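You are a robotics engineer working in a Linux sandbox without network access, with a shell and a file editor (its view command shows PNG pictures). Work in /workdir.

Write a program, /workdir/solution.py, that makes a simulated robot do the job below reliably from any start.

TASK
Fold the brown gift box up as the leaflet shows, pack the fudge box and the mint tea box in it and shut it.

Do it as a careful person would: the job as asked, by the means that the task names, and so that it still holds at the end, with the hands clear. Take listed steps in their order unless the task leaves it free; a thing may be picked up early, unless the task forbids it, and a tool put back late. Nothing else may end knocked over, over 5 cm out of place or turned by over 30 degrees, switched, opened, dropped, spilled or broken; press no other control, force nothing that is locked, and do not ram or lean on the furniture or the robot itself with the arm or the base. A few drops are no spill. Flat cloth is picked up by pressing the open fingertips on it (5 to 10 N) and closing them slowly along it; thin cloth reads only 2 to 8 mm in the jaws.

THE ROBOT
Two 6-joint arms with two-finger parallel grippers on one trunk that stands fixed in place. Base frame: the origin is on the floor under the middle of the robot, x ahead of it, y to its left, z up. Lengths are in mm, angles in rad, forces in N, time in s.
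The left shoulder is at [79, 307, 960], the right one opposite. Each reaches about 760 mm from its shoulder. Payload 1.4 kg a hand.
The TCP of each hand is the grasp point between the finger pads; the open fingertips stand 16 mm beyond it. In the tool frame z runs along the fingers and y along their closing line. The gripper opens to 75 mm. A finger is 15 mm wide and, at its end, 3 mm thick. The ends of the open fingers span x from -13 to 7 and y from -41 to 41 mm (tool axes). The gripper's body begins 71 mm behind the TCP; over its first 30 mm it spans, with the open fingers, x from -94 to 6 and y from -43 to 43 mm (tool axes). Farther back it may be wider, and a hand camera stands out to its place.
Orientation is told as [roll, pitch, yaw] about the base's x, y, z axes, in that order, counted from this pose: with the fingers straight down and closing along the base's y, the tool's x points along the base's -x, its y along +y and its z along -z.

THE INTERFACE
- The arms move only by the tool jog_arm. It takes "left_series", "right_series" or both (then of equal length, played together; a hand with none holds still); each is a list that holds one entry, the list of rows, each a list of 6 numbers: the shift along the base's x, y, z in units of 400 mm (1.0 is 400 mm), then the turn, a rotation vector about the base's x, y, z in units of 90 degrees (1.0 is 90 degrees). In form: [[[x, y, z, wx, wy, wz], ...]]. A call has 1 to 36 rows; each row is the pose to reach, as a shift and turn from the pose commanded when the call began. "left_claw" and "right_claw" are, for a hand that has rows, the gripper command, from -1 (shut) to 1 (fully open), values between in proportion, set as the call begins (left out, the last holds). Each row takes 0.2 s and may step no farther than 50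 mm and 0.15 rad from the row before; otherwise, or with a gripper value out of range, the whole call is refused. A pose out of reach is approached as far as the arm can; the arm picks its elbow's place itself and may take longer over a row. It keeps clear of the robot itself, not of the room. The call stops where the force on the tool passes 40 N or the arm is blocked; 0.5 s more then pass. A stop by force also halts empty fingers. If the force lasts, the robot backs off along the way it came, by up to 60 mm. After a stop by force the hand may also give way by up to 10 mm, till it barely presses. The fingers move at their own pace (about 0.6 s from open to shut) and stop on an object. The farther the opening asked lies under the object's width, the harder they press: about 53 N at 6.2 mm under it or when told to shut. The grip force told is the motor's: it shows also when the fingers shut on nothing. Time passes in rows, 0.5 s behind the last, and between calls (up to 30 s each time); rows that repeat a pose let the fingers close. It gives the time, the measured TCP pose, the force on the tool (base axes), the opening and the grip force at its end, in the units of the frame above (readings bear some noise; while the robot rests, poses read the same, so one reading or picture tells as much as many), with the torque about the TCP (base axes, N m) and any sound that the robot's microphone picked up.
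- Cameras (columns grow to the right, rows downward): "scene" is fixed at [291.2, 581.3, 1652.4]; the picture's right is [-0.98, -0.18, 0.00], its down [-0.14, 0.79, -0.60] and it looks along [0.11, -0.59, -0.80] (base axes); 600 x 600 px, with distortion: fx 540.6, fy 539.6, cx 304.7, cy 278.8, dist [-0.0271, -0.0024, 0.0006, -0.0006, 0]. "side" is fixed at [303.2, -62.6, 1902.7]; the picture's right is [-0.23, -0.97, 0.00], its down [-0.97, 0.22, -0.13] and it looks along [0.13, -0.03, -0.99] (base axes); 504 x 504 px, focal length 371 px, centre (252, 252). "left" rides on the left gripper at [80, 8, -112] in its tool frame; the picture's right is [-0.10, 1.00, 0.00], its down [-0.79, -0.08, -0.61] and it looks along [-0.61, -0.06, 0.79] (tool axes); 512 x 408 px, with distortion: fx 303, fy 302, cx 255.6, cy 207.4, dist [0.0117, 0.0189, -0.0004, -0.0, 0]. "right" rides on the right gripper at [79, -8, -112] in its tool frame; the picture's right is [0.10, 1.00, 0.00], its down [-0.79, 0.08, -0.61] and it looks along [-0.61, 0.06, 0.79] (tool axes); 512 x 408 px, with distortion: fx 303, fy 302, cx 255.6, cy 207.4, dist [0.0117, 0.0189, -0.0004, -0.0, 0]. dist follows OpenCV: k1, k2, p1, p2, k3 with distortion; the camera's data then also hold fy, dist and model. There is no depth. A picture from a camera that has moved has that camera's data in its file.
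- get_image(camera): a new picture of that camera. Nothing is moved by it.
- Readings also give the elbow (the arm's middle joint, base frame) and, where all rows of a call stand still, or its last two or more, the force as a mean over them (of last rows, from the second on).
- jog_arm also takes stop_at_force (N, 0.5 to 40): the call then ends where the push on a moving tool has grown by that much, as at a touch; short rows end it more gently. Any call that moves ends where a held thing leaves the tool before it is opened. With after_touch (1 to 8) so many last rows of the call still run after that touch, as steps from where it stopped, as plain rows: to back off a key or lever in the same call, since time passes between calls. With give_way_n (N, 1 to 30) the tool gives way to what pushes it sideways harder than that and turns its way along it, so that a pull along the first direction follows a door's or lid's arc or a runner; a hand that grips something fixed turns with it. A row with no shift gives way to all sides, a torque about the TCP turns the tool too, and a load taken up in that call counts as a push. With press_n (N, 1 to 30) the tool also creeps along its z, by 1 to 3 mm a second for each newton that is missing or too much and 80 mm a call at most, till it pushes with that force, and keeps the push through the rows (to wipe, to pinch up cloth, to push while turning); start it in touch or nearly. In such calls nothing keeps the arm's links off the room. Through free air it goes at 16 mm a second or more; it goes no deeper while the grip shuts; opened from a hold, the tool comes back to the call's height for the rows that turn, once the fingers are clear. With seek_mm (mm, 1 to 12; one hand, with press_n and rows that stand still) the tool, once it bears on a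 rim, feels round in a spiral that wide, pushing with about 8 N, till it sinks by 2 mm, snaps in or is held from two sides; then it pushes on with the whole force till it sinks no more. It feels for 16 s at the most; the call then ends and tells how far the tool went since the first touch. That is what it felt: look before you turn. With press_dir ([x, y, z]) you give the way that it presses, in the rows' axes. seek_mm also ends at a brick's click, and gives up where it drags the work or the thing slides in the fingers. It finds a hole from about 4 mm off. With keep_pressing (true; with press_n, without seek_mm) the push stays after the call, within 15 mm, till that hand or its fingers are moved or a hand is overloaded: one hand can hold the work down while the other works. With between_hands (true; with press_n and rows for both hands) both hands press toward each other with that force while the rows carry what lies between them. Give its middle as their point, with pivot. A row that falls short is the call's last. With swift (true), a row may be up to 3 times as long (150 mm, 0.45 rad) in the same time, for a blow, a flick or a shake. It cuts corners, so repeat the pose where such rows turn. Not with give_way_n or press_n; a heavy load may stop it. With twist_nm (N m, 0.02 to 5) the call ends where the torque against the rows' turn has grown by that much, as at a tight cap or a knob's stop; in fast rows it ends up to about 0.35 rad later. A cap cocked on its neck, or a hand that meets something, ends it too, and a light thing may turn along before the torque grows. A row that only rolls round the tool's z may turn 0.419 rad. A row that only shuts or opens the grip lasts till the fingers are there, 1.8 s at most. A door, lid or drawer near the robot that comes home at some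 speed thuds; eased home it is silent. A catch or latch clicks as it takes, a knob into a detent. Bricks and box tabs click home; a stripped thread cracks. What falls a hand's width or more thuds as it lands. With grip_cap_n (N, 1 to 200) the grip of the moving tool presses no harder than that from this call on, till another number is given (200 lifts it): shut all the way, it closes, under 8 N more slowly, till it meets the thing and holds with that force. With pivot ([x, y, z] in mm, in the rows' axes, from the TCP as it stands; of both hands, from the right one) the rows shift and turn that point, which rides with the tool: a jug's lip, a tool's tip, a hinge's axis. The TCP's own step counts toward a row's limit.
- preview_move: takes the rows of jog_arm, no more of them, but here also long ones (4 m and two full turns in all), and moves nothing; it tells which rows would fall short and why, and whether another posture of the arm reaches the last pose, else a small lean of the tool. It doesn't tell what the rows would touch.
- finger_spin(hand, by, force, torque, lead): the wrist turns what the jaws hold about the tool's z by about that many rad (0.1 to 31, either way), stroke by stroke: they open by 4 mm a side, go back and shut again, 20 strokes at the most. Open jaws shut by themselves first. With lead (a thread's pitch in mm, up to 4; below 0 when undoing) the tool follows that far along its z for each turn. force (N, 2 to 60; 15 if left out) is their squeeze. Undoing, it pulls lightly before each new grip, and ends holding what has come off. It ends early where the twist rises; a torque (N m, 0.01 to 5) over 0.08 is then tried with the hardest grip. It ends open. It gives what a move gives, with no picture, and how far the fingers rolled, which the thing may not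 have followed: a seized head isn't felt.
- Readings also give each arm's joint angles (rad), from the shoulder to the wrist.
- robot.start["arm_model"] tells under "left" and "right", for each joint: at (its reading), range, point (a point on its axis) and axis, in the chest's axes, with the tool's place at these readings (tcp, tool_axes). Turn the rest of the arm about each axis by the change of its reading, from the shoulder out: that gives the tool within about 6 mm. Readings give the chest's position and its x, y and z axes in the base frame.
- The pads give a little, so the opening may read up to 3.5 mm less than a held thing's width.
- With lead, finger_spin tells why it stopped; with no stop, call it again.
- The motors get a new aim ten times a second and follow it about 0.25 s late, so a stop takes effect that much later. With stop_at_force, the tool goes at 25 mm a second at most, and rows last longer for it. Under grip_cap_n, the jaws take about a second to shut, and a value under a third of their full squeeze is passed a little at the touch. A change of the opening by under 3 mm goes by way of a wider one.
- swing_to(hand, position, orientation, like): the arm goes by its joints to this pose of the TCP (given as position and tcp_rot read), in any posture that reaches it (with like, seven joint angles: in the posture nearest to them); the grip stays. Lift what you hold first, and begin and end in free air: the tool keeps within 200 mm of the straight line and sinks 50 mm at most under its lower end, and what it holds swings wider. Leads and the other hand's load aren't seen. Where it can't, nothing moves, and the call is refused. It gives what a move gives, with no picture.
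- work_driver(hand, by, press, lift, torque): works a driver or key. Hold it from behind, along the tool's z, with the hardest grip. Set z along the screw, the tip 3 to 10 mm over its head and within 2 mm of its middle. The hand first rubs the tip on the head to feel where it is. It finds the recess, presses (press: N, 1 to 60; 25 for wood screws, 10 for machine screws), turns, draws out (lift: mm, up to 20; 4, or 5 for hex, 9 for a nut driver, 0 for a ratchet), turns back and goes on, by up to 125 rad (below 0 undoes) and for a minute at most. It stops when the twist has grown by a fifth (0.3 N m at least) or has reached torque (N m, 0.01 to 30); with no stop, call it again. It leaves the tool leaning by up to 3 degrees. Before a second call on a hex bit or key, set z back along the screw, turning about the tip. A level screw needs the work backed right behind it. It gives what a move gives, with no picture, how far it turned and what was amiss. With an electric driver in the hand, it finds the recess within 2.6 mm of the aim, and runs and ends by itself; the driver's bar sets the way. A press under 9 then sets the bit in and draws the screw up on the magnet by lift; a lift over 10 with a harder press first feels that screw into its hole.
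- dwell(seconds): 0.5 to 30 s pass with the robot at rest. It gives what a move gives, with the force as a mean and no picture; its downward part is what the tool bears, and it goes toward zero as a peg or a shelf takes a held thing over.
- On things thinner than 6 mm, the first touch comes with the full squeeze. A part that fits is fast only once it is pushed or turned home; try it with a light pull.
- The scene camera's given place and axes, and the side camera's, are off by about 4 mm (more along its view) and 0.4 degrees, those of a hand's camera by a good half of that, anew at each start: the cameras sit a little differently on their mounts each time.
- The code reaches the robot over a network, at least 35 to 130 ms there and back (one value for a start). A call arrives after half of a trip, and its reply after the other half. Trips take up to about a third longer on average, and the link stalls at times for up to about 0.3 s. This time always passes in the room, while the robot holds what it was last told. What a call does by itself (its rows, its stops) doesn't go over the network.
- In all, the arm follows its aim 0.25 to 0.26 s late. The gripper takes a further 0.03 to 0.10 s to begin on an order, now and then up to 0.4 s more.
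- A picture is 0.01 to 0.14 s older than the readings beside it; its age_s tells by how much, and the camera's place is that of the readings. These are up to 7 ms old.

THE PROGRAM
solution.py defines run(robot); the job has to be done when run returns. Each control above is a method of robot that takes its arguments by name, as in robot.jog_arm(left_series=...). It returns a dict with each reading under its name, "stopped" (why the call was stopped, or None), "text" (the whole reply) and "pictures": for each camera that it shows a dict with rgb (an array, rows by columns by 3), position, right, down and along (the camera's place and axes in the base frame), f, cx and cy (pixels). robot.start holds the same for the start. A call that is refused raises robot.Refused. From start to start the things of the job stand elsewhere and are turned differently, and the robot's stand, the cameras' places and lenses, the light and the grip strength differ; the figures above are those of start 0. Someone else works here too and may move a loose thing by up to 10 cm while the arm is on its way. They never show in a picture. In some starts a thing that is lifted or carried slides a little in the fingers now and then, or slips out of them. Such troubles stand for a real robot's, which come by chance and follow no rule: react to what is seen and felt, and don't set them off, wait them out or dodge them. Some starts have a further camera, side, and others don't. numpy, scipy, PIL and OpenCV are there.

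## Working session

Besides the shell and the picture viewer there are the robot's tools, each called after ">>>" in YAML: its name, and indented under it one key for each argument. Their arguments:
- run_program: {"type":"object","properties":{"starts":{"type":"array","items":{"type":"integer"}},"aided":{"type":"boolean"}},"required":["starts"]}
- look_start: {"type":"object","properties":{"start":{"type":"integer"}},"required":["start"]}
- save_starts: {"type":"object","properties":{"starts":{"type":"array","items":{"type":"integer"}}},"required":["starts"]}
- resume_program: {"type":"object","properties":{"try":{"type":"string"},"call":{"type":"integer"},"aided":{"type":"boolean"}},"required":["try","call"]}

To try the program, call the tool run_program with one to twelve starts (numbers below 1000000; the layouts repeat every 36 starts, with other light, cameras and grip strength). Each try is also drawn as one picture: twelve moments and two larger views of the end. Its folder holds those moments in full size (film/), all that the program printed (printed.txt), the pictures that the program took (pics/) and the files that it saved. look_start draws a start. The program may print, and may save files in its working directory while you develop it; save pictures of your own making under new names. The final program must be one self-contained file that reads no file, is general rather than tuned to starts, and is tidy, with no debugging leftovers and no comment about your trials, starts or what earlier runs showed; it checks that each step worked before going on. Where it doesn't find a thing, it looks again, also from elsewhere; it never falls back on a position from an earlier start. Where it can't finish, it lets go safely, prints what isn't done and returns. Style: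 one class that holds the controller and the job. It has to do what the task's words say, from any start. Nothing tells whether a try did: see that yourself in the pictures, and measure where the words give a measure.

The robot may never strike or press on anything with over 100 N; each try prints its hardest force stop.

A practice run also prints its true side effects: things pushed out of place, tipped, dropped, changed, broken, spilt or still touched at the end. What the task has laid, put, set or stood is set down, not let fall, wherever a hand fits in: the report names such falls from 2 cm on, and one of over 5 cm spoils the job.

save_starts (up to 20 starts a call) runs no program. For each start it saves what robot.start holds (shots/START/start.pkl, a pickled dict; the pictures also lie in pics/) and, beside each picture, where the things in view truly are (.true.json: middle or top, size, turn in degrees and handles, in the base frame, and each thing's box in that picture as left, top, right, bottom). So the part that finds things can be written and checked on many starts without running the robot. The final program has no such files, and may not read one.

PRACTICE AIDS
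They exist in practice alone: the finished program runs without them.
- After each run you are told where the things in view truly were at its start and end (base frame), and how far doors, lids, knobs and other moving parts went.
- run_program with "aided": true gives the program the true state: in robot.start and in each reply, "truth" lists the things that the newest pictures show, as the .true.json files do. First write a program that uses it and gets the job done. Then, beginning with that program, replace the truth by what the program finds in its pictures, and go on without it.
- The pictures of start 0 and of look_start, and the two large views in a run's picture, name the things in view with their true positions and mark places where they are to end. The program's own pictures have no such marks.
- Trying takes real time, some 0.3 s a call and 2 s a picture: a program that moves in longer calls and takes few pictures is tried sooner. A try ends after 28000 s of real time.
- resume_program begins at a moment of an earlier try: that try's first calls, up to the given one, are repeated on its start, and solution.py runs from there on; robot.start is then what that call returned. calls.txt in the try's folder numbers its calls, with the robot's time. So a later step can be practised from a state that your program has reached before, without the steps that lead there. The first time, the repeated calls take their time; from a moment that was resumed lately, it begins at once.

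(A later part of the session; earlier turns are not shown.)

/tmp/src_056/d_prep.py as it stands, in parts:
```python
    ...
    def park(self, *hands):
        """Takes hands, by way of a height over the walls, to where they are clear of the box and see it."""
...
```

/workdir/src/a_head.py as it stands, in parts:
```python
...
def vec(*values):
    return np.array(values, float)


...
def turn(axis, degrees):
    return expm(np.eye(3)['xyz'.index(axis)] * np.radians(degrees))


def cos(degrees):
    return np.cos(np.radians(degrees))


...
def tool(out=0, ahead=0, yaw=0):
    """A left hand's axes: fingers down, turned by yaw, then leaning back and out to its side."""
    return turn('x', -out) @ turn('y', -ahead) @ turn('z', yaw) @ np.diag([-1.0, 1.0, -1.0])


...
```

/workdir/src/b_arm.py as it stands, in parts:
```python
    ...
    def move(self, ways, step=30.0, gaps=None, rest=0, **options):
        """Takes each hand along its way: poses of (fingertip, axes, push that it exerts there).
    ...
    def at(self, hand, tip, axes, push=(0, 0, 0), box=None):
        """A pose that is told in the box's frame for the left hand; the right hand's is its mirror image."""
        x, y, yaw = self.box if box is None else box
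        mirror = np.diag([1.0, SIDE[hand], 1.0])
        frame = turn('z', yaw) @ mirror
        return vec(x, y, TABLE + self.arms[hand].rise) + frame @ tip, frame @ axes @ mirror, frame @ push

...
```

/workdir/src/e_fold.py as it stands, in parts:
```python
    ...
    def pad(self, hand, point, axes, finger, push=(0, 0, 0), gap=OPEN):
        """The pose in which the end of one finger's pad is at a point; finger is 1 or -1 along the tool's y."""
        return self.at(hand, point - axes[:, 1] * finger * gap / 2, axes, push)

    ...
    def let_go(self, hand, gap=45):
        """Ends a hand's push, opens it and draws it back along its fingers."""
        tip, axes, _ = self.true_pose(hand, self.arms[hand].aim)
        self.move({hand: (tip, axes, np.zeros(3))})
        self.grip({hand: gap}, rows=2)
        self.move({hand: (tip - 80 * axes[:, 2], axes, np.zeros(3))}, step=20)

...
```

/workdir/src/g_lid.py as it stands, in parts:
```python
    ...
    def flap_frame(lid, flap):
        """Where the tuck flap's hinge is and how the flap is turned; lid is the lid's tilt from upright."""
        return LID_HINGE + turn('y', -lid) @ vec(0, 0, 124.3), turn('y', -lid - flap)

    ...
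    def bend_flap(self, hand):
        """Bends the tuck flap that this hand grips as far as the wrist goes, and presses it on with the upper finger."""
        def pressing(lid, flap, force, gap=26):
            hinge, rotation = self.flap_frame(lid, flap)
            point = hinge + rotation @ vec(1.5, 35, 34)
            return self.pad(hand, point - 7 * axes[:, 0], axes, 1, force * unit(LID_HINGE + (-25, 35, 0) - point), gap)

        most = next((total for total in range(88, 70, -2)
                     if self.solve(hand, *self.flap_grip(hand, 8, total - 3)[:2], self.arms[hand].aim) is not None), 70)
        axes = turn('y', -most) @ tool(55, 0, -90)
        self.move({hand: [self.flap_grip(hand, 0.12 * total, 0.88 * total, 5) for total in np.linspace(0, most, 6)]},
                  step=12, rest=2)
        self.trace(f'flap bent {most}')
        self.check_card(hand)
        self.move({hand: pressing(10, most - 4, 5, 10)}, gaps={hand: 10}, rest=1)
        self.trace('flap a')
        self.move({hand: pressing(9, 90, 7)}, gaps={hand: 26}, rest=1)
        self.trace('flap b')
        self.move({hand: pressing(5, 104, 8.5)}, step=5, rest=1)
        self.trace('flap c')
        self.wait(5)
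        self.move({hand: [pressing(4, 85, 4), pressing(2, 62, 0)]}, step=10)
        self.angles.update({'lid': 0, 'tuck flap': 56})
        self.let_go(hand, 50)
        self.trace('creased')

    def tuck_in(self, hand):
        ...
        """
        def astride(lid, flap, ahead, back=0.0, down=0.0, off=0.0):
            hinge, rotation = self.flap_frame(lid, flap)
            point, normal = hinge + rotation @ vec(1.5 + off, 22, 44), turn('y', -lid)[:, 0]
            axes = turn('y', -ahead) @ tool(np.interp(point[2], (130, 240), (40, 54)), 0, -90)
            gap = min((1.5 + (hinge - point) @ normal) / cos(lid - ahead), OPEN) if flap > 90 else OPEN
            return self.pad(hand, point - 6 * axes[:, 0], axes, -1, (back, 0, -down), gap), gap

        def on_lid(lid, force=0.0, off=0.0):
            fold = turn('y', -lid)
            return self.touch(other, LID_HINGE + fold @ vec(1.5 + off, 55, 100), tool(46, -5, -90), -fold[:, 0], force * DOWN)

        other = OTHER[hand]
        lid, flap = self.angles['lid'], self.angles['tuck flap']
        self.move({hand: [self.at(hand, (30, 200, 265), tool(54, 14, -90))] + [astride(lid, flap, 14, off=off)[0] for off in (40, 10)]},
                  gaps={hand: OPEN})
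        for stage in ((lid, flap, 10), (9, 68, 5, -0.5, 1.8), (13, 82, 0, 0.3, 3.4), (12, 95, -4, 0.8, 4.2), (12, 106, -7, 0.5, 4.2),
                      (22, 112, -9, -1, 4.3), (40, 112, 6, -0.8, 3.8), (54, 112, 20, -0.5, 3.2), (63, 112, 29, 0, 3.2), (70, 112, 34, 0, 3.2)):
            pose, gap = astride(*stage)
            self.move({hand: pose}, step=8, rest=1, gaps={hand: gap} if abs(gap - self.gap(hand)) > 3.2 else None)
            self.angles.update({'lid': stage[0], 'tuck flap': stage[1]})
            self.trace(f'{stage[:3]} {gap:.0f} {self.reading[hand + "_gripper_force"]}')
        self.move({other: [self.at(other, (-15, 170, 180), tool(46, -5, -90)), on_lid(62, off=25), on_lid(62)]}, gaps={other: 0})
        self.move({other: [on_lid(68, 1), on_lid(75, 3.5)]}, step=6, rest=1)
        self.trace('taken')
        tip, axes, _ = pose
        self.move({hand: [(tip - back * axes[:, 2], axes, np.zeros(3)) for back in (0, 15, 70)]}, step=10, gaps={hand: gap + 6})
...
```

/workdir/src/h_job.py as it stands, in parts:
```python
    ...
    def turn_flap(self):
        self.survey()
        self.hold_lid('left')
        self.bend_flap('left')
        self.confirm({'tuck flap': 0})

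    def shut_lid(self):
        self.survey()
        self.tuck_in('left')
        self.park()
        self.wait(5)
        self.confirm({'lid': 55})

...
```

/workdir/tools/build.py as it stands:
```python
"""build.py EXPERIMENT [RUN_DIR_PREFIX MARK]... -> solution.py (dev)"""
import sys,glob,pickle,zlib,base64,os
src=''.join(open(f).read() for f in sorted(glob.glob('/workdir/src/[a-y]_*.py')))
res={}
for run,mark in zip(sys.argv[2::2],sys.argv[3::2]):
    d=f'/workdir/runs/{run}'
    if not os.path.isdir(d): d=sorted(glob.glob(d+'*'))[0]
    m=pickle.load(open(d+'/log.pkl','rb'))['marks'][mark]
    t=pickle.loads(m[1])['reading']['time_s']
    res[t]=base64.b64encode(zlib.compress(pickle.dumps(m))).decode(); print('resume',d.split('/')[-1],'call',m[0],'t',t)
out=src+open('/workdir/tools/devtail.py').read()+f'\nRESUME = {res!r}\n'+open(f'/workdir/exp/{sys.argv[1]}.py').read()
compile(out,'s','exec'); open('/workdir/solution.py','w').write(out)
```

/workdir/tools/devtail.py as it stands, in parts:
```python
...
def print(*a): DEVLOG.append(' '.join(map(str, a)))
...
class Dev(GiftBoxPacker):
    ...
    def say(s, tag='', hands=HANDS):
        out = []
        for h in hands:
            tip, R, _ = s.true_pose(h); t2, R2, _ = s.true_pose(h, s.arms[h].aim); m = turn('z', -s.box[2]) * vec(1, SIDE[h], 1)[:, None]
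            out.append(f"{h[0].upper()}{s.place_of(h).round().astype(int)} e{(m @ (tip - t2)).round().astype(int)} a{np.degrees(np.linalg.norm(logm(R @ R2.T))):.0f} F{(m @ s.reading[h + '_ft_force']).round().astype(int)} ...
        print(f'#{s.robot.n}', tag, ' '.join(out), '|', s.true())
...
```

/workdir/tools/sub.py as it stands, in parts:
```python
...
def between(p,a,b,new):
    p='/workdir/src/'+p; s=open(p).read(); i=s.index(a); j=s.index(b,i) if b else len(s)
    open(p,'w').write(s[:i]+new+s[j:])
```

>>> resume_program:
  try: "047_start14"
  call: 421
  aided: true

```text
start 14: the program ran to its end; ended at 815 s after 72 calls; force stops 0; side effects: welcome box flap is still touched; picture: runs/062_start14/film.png
truly, at the start (base frame, mm): brown gift box middle [305.0, -44.0, 741.0], turned -75.0 degrees; fudge box middle [209.0, 333.0, 750.0], turned -4.0 degrees; brown gift box inside top [309.0, -43.0, 743.0], turned -75.0 degrees; mint tea box middle [247.0, -374.0, 750.0], turned 145.0 degrees; brown gift box left outer wall middle [268.0, 87.0, 741.0], turned to 0.0 degrees (shut 90.0, open 0.0); brown gift box left back ear middle [362.0, 105.0, 741.0], turned to 0.0 degrees (shut 90.0, open 0.0); brown gift box left wall top middle [259.0, 122.0, 741.0], turned to 0.0 degrees (shut 90.0, open 0.0); brown gift box left inner wall middle [249.0, 156.0, 741.0], turned to 0.0 degrees (shut 90.0, open 0.0); brown gift box back wall middle [398.0, -18.0, 741.0], turned to -0.0 degrees (shut 90.0, open 0.0); brown gift box left front ear middle [179.0, 55.0, 741.0], turned to -0.0 degrees (shut 90.0, open 0.0); brown gift box left lid wing middle [459.0, 119.0, 741.0], turned to 0.0 degrees (shut 90.0, open 0.0); brown gift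 box right front ear middle [247.0, -193.0, 741.0], turned to -0.0 degrees (shut 90.0, open 0.0); brown gift box right outer wall middle [341.0, -175.0, 741.0], turned to 0.0 degrees (shut 90.0, open 0.0); brown gift box right wall top middle [351.0, -210.0, 741.0], turned to 0.0 degrees (shut 90.0, open 0.0); brown gift box front wall middle [212.0, -70.0, 741.0], turned to 0.0 degrees (shut 90.0, open 0.0); brown gift box lid middle [489.0, 7.0, 741.0], turned to -0.0 degrees (shut 90.0, open 0.0)
truly, at the end (base frame, mm): brown gift box middle [396.0, 1.0, 743.0], turned -93.0 degrees; fudge box middle [403.0, 45.0, 754.0], turned -3.0 degrees; brown gift box inside top [400.0, 1.0, 744.0], turned -93.0 degrees; mint tea box middle [402.0, -38.0, 754.0], turned 176.0 degrees; brown gift box tuck flap middle [465.0, -2.0, 948.0], turned to 60.2 degrees (shut 90.0, open 0.0); brown gift box lid middle [476.0, -3.0, 868.0], turned to -4.5 degrees (shut 90.0, open 0.0); brown gift box left lid wing middle [458.0, 92.0, 873.0], turned to 86.5 degrees (shut 90.0, open 0.0); brown gift box right lid wing middle [448.0, -93.0, 873.0], turned to 89.8 degrees (shut 90.0, open 0.0); brown gift box left wall top middle [402.0, 101.0, 808.0], turned to 81.4 degrees (shut 90.0, open 0.0); brown gift box back wall middle [463.0, -2.0, 774.0], turned to 85.8 degrees (shut 90.0, open 0.0); brown gift box left inner wall middle [401.0, 98.0, 777.0], turned to 97.9 degrees (shut 90.0, open 0.0); brown gift box right wall top middle [392.0, -99.0, 809.0], turned to 79.1 degrees (shut 90.0, open 0.0); brown gift box left outer wall middle [402.0, 105.0, 776.0], turned to 89.6 degrees (shut 90.0, open 0.0); brown gift box front wall middle [332.0, 5.0, 777.0], turned to 90.0 degrees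 (shut 90.0, open 0.0); brown gift box right inner wall middle [391.0, -95.0, 777.0], turned to 100.1 degrees (shut 90.0, open 0.0); brown gift box right outer wall middle [391.0, -102.0, 776.0], turned to 89.7 degrees (shut 90.0, open 0.0)
truly, parts that move: brown gift box left outer wall turns from 90 (shut) to 0 (open) degrees: 0 at the start, 0 to 89.6 on the way, 89.6 at the end; brown gift box left back ear turns from 90 (shut) to 0 (open) degrees: 0 at the start, 0 to 0 on the way, 0 at the end; brown gift box left wall top turns from 90 (shut) to 0 (open) degrees: 0 at the start, 0 to 81.6 on the way, 81.4 at the end; brown gift box left inner wall turns from 90 (shut) to 0 (open) degrees: 0 at the start, 0 to 97.9 on the way, 97.9 at the end; brown gift box back wall turns from 90 (shut) to 0 (open) degrees: -0 at the start, -0 to 87.8 on the way, 85.8 at the end; brown gift box left front ear turns from 90 (shut) to 0 (open) degrees: -0 at the start, -0 to -0 on the way, -0 at the end; brown gift box left lid wing turns from 90 (shut) to 0 (open) degrees: 0 at the start, 0 to 86.7 on the way, 86.5 at the end; brown gift box right front ear turns from 90 (shut) to 0 (open) degrees: -0 at the start, -0 to -0 on the way, -0 at the end
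```

```bash
cd /workdir && cut -c1-150 runs/062_start14/dev.txt | sed 's/\[ */[/g; s/  */ /g'; python3 tools/show.py 062_start14 '_left' 2 700 1 2>&1 | tail -1; ls runs/062_start14/pics | tail -8
```

```text
#429 EST 0.48 [399.4 1. -1.6] d[1.5 0. -0.3] | bawa=88 box[396, -4, 741]-1/0
#433 lid held L[72 35 225] e[0 0 -6] a1 F[-3 -1 5] g2.0 R[-10 346 191] e[0 0 1] a0 F[-1 0 0] g0.0 | bawa=88 box[396, -3, 741]-1/0
#434 flap bent 80 L[6 34 197] e[0 -1 1] a0 F[-1 0 6] g2.0 | bawa=88 li=14 tufl=68 box[395, -2, 741]-2/0
#435 flap a L[7 34 193] e[3 3 4] a1 F[-1 1 5] g10.7 | bawa=88 li=13 tufl=70 box[395, -2, 741]-2/0
#436 flap b L[10 34 184] e[5 3 10] a3 F[-3 2 9] g26.1 | bawa=88 li=12 tufl=77 box[395, -2, 741]-2/0
 #437 NOTE ['stopped in row 4 (left hand): the arm was blocked; the commanded pose is now the measured one']
#438 flap c L[18 34 170] e[3 3 1] a1 F[-1 0 5] g26.1 | bawa=88 li=9 tufl=117 box[395, -2, 741]-2/0
 #440 NOTE ['stopped in row 4 (left hand): the held thing left the tool; the commanded pose is now the measured one']
#444 creased L[-27 97 187] e[-6 1 -16] a2 F[1 -1 -2] g49.7 | bawa=88 li=2 tufl=69 box[395, -2, 741]-2/0
#451 EST 0.43 [393.2 1.7 -2.6] d[-6.3 0.7 -0.9] | bawa=88 li=2 tufl=69 box[395, -2, 741]-2/0
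#451 SHOWS tuck flap 0.97 true 68.7
ERR [0. 0. 0.]
#454 (-2, 62) 0.0 L[65 18 219] e[-2 0 -3] a1 F[5 -1 2] g61.8 | bawa=88 li=3 tufl=69 box[395, -2, 741]-2/0
#455 (1, 78) 0.0 L[56 19 208] e[0 1 1] a0 F[-3 1 0] g61.6 | bawa=88 li=7 tufl=79 box[395, -2, 741]-2/0
#456 (3, 92) 0.2 L[45 22 189] e[-6 4 -4] a2 F[-4 2 1] g61.9 | bawa=88 li=6 tufl=101 box[395, -2, 741]-2/0
#457 (3, 105) 0.7 L[46 21 173] e[-7 3 -9] a2 F[-5 0 1] g62.0 | bawa=88 li=4 tufl=115 box[395, -2, 741]-2/0
#458 (3, 115) 0.7 L[52 21 164] e[-3 4 -9] a2 F[-6 0 2] g62.0 | bawa=88 li=3 tufl=126 box[395, -2, 741]-2/0
#459 (12, 116) 1.9 L[38 21 158] e[9 3 -8] a2 F[3 0 4] g41.4 | bawa=88 li=9 tufl=133 box[395, -2, 741]-2/0
#461 off L[88 21 251] e[1 2 -6] a1 F[-2 0 0] g62.2 | bawa=88 li=-4 tufl=45 box[396, -2, 746]-2/4
ERR [-9. 0. 0.]
#463 (-2, 62) 0.0 L[58 18 221] e[1 0 -1] a0 F[4 -1 2] g62.1 | bawa=88 li=2 tufl=71 box[395, -2, 741]-2/0
#464 (1, 78) 0.0 L[45 20 205] e[-2 2 -2] a1 F[-3 1 1] g62.1 | bawa=88 li=4 tufl=87 box[395, -2, 741]-2/0
#465 (3, 92) 0.3 L[37 23 184] e[-5 5 -9] a2 F[-4 2 0] g62.2 | bawa=88 li=4 tufl=103 box[395, -2, 741]-2/0
#466 (3, 105) 0.0 L[41 24 167] e[-3 6 -15] a2 F[-4 1 -1] g62.2 | bawa=88 tufl=75 box[395, -2, 741]-2/0
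#467 (3, 115) 1.3 L[46 24 157] e[0 7 -15] a3 F[-4 0 0] g62.3 | bawa=88 li=-2 tufl=78 box[396, -2, 742]-2/0
#468 (12, 116) 50.3 L[33 24 154] e[13 6 -11] a3 F[5 1 2] g56.8 | bawa=87 li=-7 tufl=86 box[373, -1, 741]-2/0
#469 off L[77 20 250] e[0 2 -7] a1 F[-2 0 -2] g61.8 | bawa=86 li=-3 tufl=50 box[391, 4, 741]-6/0
ERR [9. 0. 0.]
#471 (-2, 62) 0.0 L[75 18 221] e[-1 -1 -1] a1 F[3 -1 1] g61.8 | bawa=86 tufl=69 box[391, 4, 741]-6/0
#472 (1, 78) 0.0 L[64 19 208] e[-1 1 1] a0 F[-3 2 -1] g61.4 | bawa=86 li=4 tufl=86 box[391, 4, 741]-6/0
#473 (3, 92) 0.5 L[53 21 187] e[-6 3 -6] a2 F[-4 2 0] g61.5 | bawa=86 li=2 tufl=108 box[391, 4, 741]-6/0
#474 (3, 105) 0.5 L[56 21 172] e[-6 3 -9] a2 F[-4 1 2] g61.5 | bawa=86 tufl=121 box[391, 4, 741]-6/0
#475 (3, 115) 0.4 L[60 20 163] e[-4 3 -9] a2 F[-5 -1 1] g61.6 | bawa=86 tufl=130 box[391, 4, 741]-6/0
#476 (12, 116) 2.1 L[44 21 155] e[6 4 -10] a1 F[4 0 3] g41.1 | bawa=86 li=6 tufl=138 box[391, 4, 741]-6/0
#477 off L[95 20 252] e[-1 1 -5] a1 F[-4 0 -1] g62.1 | bawa=86 tufl=62 box[396, 3, 741]-4/0
ERR [9. 0. 6.]
#479 (-2, 62) 0.1 L[74 17 224] e[-2 -1 -4] a1 F[4 -1 0] g62.1 | bawa=86 tufl=69 box[396, 3, 741]-4/0
#480 (1, 78) 0.1 L[63 19 211] e[-2 1 -2] a0 F[-4 1 0] g62.1 | bawa=86 li=2 tufl=83 box[396, 3, 741]-4/0
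#481 (3, 92) 0.6 L[56 22 192] e[-4 4 -7] a2 F[-3 2 -1] g62.1 | bawa=86 li=2 tufl=102 box[396, 3, 741]-4/0
#482 (3, 105) 0.1 L[56 22 177] e[-5 4 -11] a2 F[-5 0 0] g62.0 | bawa=86 li=2 tufl=115 box[396, 3, 741]-4/0
#483 (3, 115) 0.6 L[62 22 167] e[-2 4 -12] a2 F[-5 0 0] g62.0 | bawa=86 tufl=125 box[396, 3, 741]-4/0
#484 (12, 116) 1.9 L[47 22 162] e[9 4 -10] a2 F[2 1 3] g40.8 | bawa=86 li=7 tufl=132 box[396, 3, 741]-4/0
#485 off L[95 21 252] e[-1 3 -11] a2 F[-3 1 -1] g62.3 | bawa=86 tufl=57 box[397, 3, 741]-3/0
ERR [-9. 0. -6.]
#487 (-2, 62) 0.1 L[58 17 214] e[0 -1 -2] a1 F[3 -1 1] g62.3 | bawa=86 li=2 tufl=83 box[397, 3, 741]-3/0
#488 (1, 78) 0.2 L[44 19 198] e[-2 1 -3] a0 F[-4 1 0] g62.3 | bawa=86 tufl=80 box[397, 3, 741]-3/0
#489 (3, 92) 0.6 L[52 19 197] e[10 1 10] a3 F[-2 2 4] g62.3 | bawa=86 li=-2 tufl=79 box[397, 3, 741]-3/0
#490 (3, 105) 0.7 L[67 16 195] e[24 -1 20] a7 F[-3 1 6] g62.1 | bawa=86 li=-4 tufl=79 box[397, 2, 745]-3/4
#491 (3, 115) 1.0 L[83 17 190] e[37 -1 24] a11 F[-3 1 7] g62.2 | bawa=86 li=-5 tufl=79 box[397, 2, 751]-3/9
#492 (12, 116) 46.0 L[61 18 195] e[42 0 35] a12 F[2 5 13] g50.7 | bawa=86 li=-6 tufl=74 box[396, 2, 742]-3/0
#493 off L[77 20 236] e[0 2 -15] a2 F[-1 0 -1] g62.3 | bawa=86 li=-4 tufl=60 box[396, 1, 743]-3/1
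062_start14 4
522_scene.json
522_scene.png
523_side.json
523_side.png
525_left.json
525_left.png
532_left.json
532_left.png
```

```bash
cd /workdir && python3 - <<'E'
import cv2,numpy as np
ims=[cv2.imread(f'runs/062_start14/pics/{n}_left.png')[::-1,::-1] for n in (525,532)]
ims=[(255*(i/255.)**.7).astype(np.uint8) for i in ims]
cv2.imwrite('v/b.png',cv2.resize(np.hstack(ims),None,fx=1.3,fy=1.3))
E
```

```text
(no output)
```

View /workdir/v/b.png

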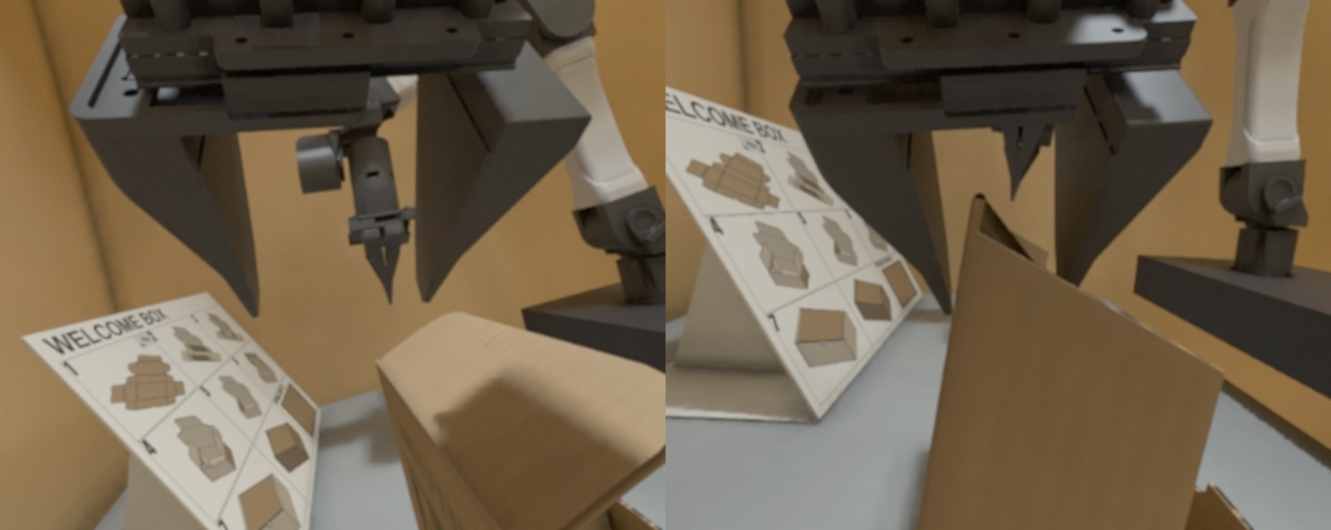

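```bash
cd /workdir && python3 - <<'E'
import sys; sys.path.insert(0,'tools'); from sub import *
sub('g_lid.py',"pressing(5, 104, 8.5)}, step=5","pressing(5, 102, 7.5)}, step=5","'tuck flap': 56})","'tuck flap': 65})")
between('g_lid.py',"        def astride(lid, flap, ahead, back=0.0","        def on_lid(",'''        def astride(lid, flap, reach, ahead, back=0.0, down=0.0, off=0.0):
            hinge, rotation = self.flap_frame(lid, flap)
            point, normal = hinge + rotation @ vec(1.5 + off, 22, reach), turn('y', -lid)[:, 0]
            axes = turn('y', -ahead) @ tool(np.interp(point[2], (130, 240), (40, 54)), 0, -90)
            gap = (1.5 + (hinge - point) @ normal) / cos(lid - ahead) if lid > 8 else 58
            return self.pad(hand, point - 6 * axes[:, 0], axes, -1, (back, 0, -down), gap), gap

''')
between('g_lid.py',"        lid, flap = self.angles['lid'], self.angles['tuck flap']","            pose, gap = astride(*stage)",'''        self.move({hand: [self.at(hand, (30, 200, 265), tool(54, 14, -90)), astride(0, 65, 30, 10, off=40)[0]]}, gaps={hand: 58})
        for stage in ((0, 65, 30, 10), (2, 92, 29, 0, 0, 2), (2, 115, 33, -9, 0.8, 3.4), (12, 118, 43, -9, 0, 3.2),
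                      (24, 117, 43, -6, -1, 3.8), (40, 115, 44, 8, -0.8, 3.8), (54, 114, 44, 21, -0.3, 3.2), (63, 113, 44, 29, 0.3, 3),
                      (70, 112, 44, 34, 0.5, 3)):
''')
E
cat > exp/lid.py <<'E'
def experiment(g):
    Dev.only = 'lid$|tuck|back wall'; Dev.fine = 0
    g.angles.update({'lid': 0, 'tuck flap': 0})
    g.let_go('left')
    g.turn_flap()
    hand = 'left'
    def astride(lid, flap, reach, ahead, back=0.0, down=0.0, off=0.0):
        hinge, rotation = g.flap_frame(lid, flap)
        point, normal = hinge + rotation @ vec(1.5 + off, 22, reach), turn('y', -lid)[:, 0]
        axes = turn('y', -ahead) @ tool(np.interp(point[2], (130, 240), (40, 54)), 0, -90)
        gap = (1.5 + (hinge - point) @ normal) / cos(lid - ahead) if lid > 8 else 58
        return g.pad(hand, point - 6 * axes[:, 0] + err, axes, -1, (back, 0, -down), gap), gap
    g.move({hand: g.at(hand, (40, 120, 275), tool(54, 14, -90))})
    for err in (vec(0, 0, 0), vec(-9, 0, -5), vec(9, 0, 5), vec(9, 0, -5), vec(-9, 0, 5)):
        print('ERR', err)
        g.move({hand: astride(0, 65, 30, 10, off=40)[0]}, gaps={hand: 58})
        for st in ((0, 65, 30, 10), (2, 92, 29, 0, 0, 2), (2, 115, 33, -9, 0.8, 3.4), (12, 118, 43, -9, 0, 3.2)):
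            pose, gap = astride(*st)
            g.move({hand: pose}, step=8, rest=1, gaps={hand: gap} if abs(gap - g.gap(hand)) > 3.2 else None); g.say(f'{st[:2]} {g.reading["left_gripper_force"]}', ['left'])
        g.move({hand: [astride(*st)[0] for st in ((9, 100, 30, -5, 0, 1.5), (9, 70, 25, 5), (9, 62, 25, 10, 0, 0, 40))]})
    g.park(); g.shut_lid()
E
python3 tools/build.py lid 047_start14 wings
```

```text
resume 047_start14 call 421 t 707.9
```

>>> resume_program:
  try: "047_start14"
  call: 421
  aided: true

```text
start 14: the program ran to its end; ended at 848 s after 89 calls; force stops 0; side effects: none; picture: runs/063_start14/film.png
truly, at the start (base frame, mm): brown gift box middle [305.0, -44.0, 741.0], turned -75.0 degrees; fudge box middle [209.0, 333.0, 750.0], turned -4.0 degrees; brown gift box inside top [309.0, -43.0, 743.0], turned -75.0 degrees; mint tea box middle [247.0, -374.0, 750.0], turned 145.0 degrees; brown gift box left outer wall middle [268.0, 87.0, 741.0], turned to 0.0 degrees (shut 90.0, open 0.0); brown gift box left back ear middle [362.0, 105.0, 741.0], turned to 0.0 degrees (shut 90.0, open 0.0); brown gift box left wall top middle [259.0, 122.0, 741.0], turned to 0.0 degrees (shut 90.0, open 0.0); brown gift box left inner wall middle [249.0, 156.0, 741.0], turned to 0.0 degrees (shut 90.0, open 0.0); brown gift box back wall middle [398.0, -18.0, 741.0], turned to -0.0 degrees (shut 90.0, open 0.0); brown gift box left front ear middle [179.0, 55.0, 741.0], turned to -0.0 degrees (shut 90.0, open 0.0); brown gift box left lid wing middle [459.0, 119.0, 741.0], turned to 0.0 degrees (shut 90.0, open 0.0); brown gift box right front ear middle [247.0, -193.0, 741.0], turned to -0.0 degrees (shut 90.0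, open 0.0); brown gift box right outer wall middle [341.0, -175.0, 741.0], turned to 0.0 degrees (shut 90.0, open 0.0); brown gift box right wall top middle [351.0, -210.0, 741.0], turned to 0.0 degrees (shut 90.0, open 0.0); brown gift box front wall middle [212.0, -70.0, 741.0], turned to 0.0 degrees (shut 90.0, open 0.0); brown gift box lid middle [489.0, 7.0, 741.0], turned to -0.0 degrees (shut 90.0, open 0.0)
truly, at the end (base frame, mm): brown gift box middle [336.0, 3.0, 741.0], turned -83.0 degrees; box leaflet middle [629.0, -363.0, 873.0], turned -96.0 degrees; brown gift box right wall top middle [347.0, -97.0, 807.0], turned to 78.8 degrees (shut 90.0, open 0.0); brown gift box left wall top middle [324.0, 102.0, 807.0], turned to 81.1 degrees (shut 90.0, open 0.0); brown gift box right outer wall middle [348.0, -100.0, 774.0], turned to 89.7 degrees (shut 90.0, open 0.0); brown gift box left outer wall middle [324.0, 105.0, 774.0], turned to 89.6 degrees (shut 90.0, open 0.0); brown gift box right inner wall middle [347.0, -93.0, 776.0], turned to 100.4 degrees (shut 90.0, open 0.0); brown gift box right lid wing middle [346.0, -89.0, 780.0], turned to 89.8 degrees (shut 90.0, open 0.0); brown gift box left inner wall middle [325.0, 98.0, 776.0], turned to 98.2 degrees (shut 90.0, open 0.0); brown gift box lid middle [336.0, 3.0, 804.0], turned to 90.9 degrees (shut 90.0, open 0.0); brown gift box back wall middle [399.0, 10.0, 774.0], turned to 91.2 degrees (shut 90.0, open 0.0); brown gift box tuck flap middle [275.0, -4.0, 773.0], turned to 88.7 degrees (shut 90.0, open 0.0); brown gift box front wall middle [271.0, -5.0, 774.0], turned to 88.0 degrees (shut 90.0, open 0.0)
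truly, parts that move: brown gift box left outer wall turns from 90 (shut) to 0 (open) degrees: 0 at the start, 0 to 89.6 on the way, 89.6 at the end; brown gift box left back ear turns from 90 (shut) to 0 (open) degrees: 0 at the start, 0 to 0 on the way, 0 at the end; brown gift box left wall top turns from 90 (shut) to 0 (open) degrees: 0 at the start, 0 to 81.6 on the way, 81.1 at the end; brown gift box left inner wall turns from 90 (shut) to 0 (open) degrees: 0 at the start, 0 to 98.2 on the way, 98.2 at the end; brown gift box back wall turns from 90 (shut) to 0 (open) degrees: -0 at the start, -0 to 91.2 on the way, 91.2 at the end; brown gift box left front ear turns from 90 (shut) to 0 (open) degrees: -0 at the start, -0 to 89.6 on the way, 89.6 at the end; brown gift box left lid wing turns from 90 (shut) to 0 (open) degrees: 0 at the start, 0 to 89.1 on the way, 89.1 at the end; brown gift box right front ear turns from 90 (shut) to 0 (open) degrees: -0 at the start, -0 to -0 on the way, -0 at the end
```

```bash
cd /workdir && cut -c1-150 runs/063_start14/dev.txt | sed 's/\[ */[/g; s/  */ /g' | tail -n +5
```

```text
#436 flap b L[9 34 177] e[4 3 3] a1 F[-3 1 7] g26.1 | bawa=88 li=11 tufl=94 box[394, -2, 741]-2/0
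#437 flap c L[17 34 166] e[2 3 -4] a1 F[-2 1 7] g26.7 | bawa=88 li=9 tufl=123 box[394, -2, 741]-2/0
 #439 NOTE ['stopped in row 4 (left hand): the held thing left the tool; the commanded pose is now the measured one']
#443 creased L[-23 99 188] e[-2 3 -15] a2 F[1 -1 -1] g49.9 | bawa=88 tufl=72 box[394, -2, 741]-2/0
#450 EST 0.55 [393.5 1.7 -2.7] d[-6. 1. -1.] | bawa=88 tufl=72 box[394, -2, 741]-2/0
#450 SHOWS tuck flap 0.97 true 72.4
ERR [0. 0. 0.]
#453 (0, 65) 0.0 L[68 18 215] e[0 0 1] a1 F[3 0 2] g57.6 | bawa=88 li=2 tufl=73 box[394, -2, 741]-2/0
#454 (2, 92) 0.1 L[63 17 200] e[1 -1 6] a1 F[-4 1 2] g57.6 | bawa=88 li=6 tufl=89 box[394, -2, 741]-2/0
#455 (2, 115) 0.5 L[60 17 173] e[-2 -1 -3] a0 F[-6 -1 1] g57.7 | bawa=88 tufl=122 box[394, -2, 741]-2/0
#456 (12, 118) 1.3 L[35 18 161] e[6 0 -1] a1 F[4 -1 2] g43.1 | bawa=88 li=9 tufl=128 box[394, -2, 741]-2/0
ERR [-9. 0. -5.]
#459 (0, 65) 0.0 L[61 16 212] e[2 -2 3] a1 F[3 0 1] g57.9 | bawa=88 li=3 tufl=75 box[384, 2, 741]-2/0
#460 (2, 92) 0.1 L[52 16 196] e[-1 -2 6] a1 F[-4 0 2] g57.9 | bawa=88 li=4 tufl=98 box[384, 2, 741]-2/0
#461 (2, 115) 0.0 L[52 17 170] e[0 -1 -1] a0 F[-5 -1 2] g58.0 | bawa=88 tufl=128 box[384, 2, 741]-2/0
#462 (12, 118) 1.5 L[26 18 156] e[7 0 -2] a1 F[4 -1 4] g43.1 | bawa=88 li=8 tufl=133 box[384, 2, 741]-2/0
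ERR [9. 0. 5.]
#465 (0, 65) 0.0 L[75 19 216] e[-1 1 -3] a1 F[3 -1 0] g58.0 | bawa=88 tufl=78 box[374, 6, 741]-1/0
#466 (2, 92) 0.1 L[74 18 200] e[3 0 1] a1 F[-3 1 2] g57.8 | bawa=88 li=4 tufl=78 box[374, 6, 741]-1/0
#467 (2, 115) 0.0 L[79 17 189] e[9 -1 8] a2 F[-2 1 1] g58.2 | bawa=88 li=2 tufl=77 box[374, 6, 741]-1/0
#468 (12, 118) 0.0 L[40 24 153] e[2 6 -15] a2 F[5 0 1] g43.0 | bawa=89 li=8 tufl=77 box[356, 3, 741]3/0
ERR [9. 0. -5.]
#471 (0, 65) 0.0 L[76 19 206] e[-1 0 -3] a1 F[3 0 0] g57.6 | bawa=89 tufl=77 box[351, 3, 741]5/0
#472 (2, 92) 0.1 L[68 23 179] e[-3 5 -11] a2 F[-4 1 0] g57.6 | bawa=89 tufl=77 box[351, 3, 741]5/0
#473 (2, 115) 0.1 L[74 26 158] e[4 8 -13] a3 F[-6 1 -1] g57.6 | bawa=89 tufl=77 box[351, 3, 741]5/0
#474 (12, 118) 0.1 L[39 25 142] e[1 7 -16] a2 F[4 0 0] g42.7 | bawa=89 li=6 tufl=77 box[351, 3, 741]5/0
ERR [-9. 0. 5.]
#477 (0, 65) 0.0 L[57 18 216] e[-1 0 -3] a1 F[3 0 0] g57.9 | bawa=89 li=2 tufl=77 box[347, 4, 741]7/0
#478 (2, 92) 0.0 L[51 24 188] e[-2 6 -12] a2 F[-4 1 -1] g57.9 | bawa=89 li=2 tufl=77 box[347, 4, 741]7/0
#479 (2, 115) 0.1 L[56 26 168] e[4 9 -14] a3 F[-4 0 -1] g57.9 | bawa=89 li=2 tufl=77 box[347, 4, 741]7/0
#480 (12, 118) 0.0 L[21 24 153] e[2 6 -14] a2 F[4 0 1] g42.7 | bawa=89 li=5 tufl=77 box[335, 2, 741]8/0
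#487 EST 0.46 [331.5 5.8 6.3] d[-62. 4.1 9. ] | bawa=89 tufl=77 box[334, 2, 741]8/0
#489 (0, 65, 30) 58 0.1 L[67 19 212] e[-1 1 -2] a1 F[1 0 1] g57.9 | bawa=89 tufl=77 box[334, 2, 741]8/0
#490 (2, 92, 29) 58 0.2 L[61 17 195] e[-1 -1 1] a0 F[-2 1 2] g57.9 | bawa=89 li=4 tufl=97 box[334, 2, 741]8/0
#491 (2, 115, 33) 58 0.1 L[62 20 172] e[1 2 -5] a1 F[-3 0 1] g58.0 | bawa=89 tufl=125 box[334, 2, 741]8/0
#492 (12, 118, 43) 43 1.5 L[34 20 162] e[5 2 -1] a1 F[3 0 3] g43.6 | bawa=89 li=9 tufl=126 box[334, 2, 741]8/0
#493 (24, 117, 43) 47 3.2 L[19 19 154] e[8 1 5] a2 F[3 1 6] g43.6 | bawa=91 li=15 tufl=127 box[334, 2, 741]8/0
#494 (40, 115, 44) 50 2.5 L[-10 19 131] e[-1 1 1] a0 F[1 0 5] g50.1 | bawa=91 li=38 tufl=119 box[334, 2, 741]8/0
#495 (54, 114, 44) 50 2.8 L[-26 18 109] e[-3 1 -1] a1 F[2 -1 2] g49.9 | bawa=91 li=55 tufl=117 box[334, 2, 741]8/0
#496 (63, 113, 44) 51 2.6 L[-33 18 91] e[-5 1 -4] a2 F[0 1 3] g49.7 | bawa=91 li=67 tufl=114 box[334, 2, 741]8/0
#497 (70, 112, 44) 53 0.1 L[-33 17 82] e[-3 0 -1] a1 F[-2 2 7] g52.7 | bawa=91 li=72 tufl=114 box[334, 2, 741]8/0
#499 taken L[-33 18 81] e[-2 1 -2] a1 F[0 2 6] g52.6 R[-31 54 97] e[-3 3 -1] a1 F[1 1 4] g0.0 | bawa=91 li=75 tufl=115 box[334, 2, 741]8/0
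#500 let go L[-58 58 133] e[2 -5 6] a2 F[1 -1 0] g58.6 R[-30 53 98] e[-1 2 0] a1 F[1 0 3] g0.0 | bawa=91 li=75 tufl=100 box[336, 3, 741]7/0
#501 shut L[-60 61 129] e[0 -1 2] a1 F[1 -2 -1] g58.6 R[-34 55 70] e[0 4 0] a1 F[-1 1 12] g0.0 | bawa=91 li=91 tufl=89 box[336, 2, 741]7/0
#503 off L[-60 62 129] e[0 0 2] a1 F[2 -1 -2] g58.6 R[-34 54 119] e[0 3 -3] a1 F[0 0 -1] g0.0 | bawa=91 li=91 tufl=89 box[336, 3, 741]7/0
#510 EST 0.61 [337.8 7.7 6.2] d[6.3 1.9 -0.1] | bawa=91 li=91 tufl=89 box[336, 3, 741]7/0
#510 SHOWS lid 0.89 true 90.9
```

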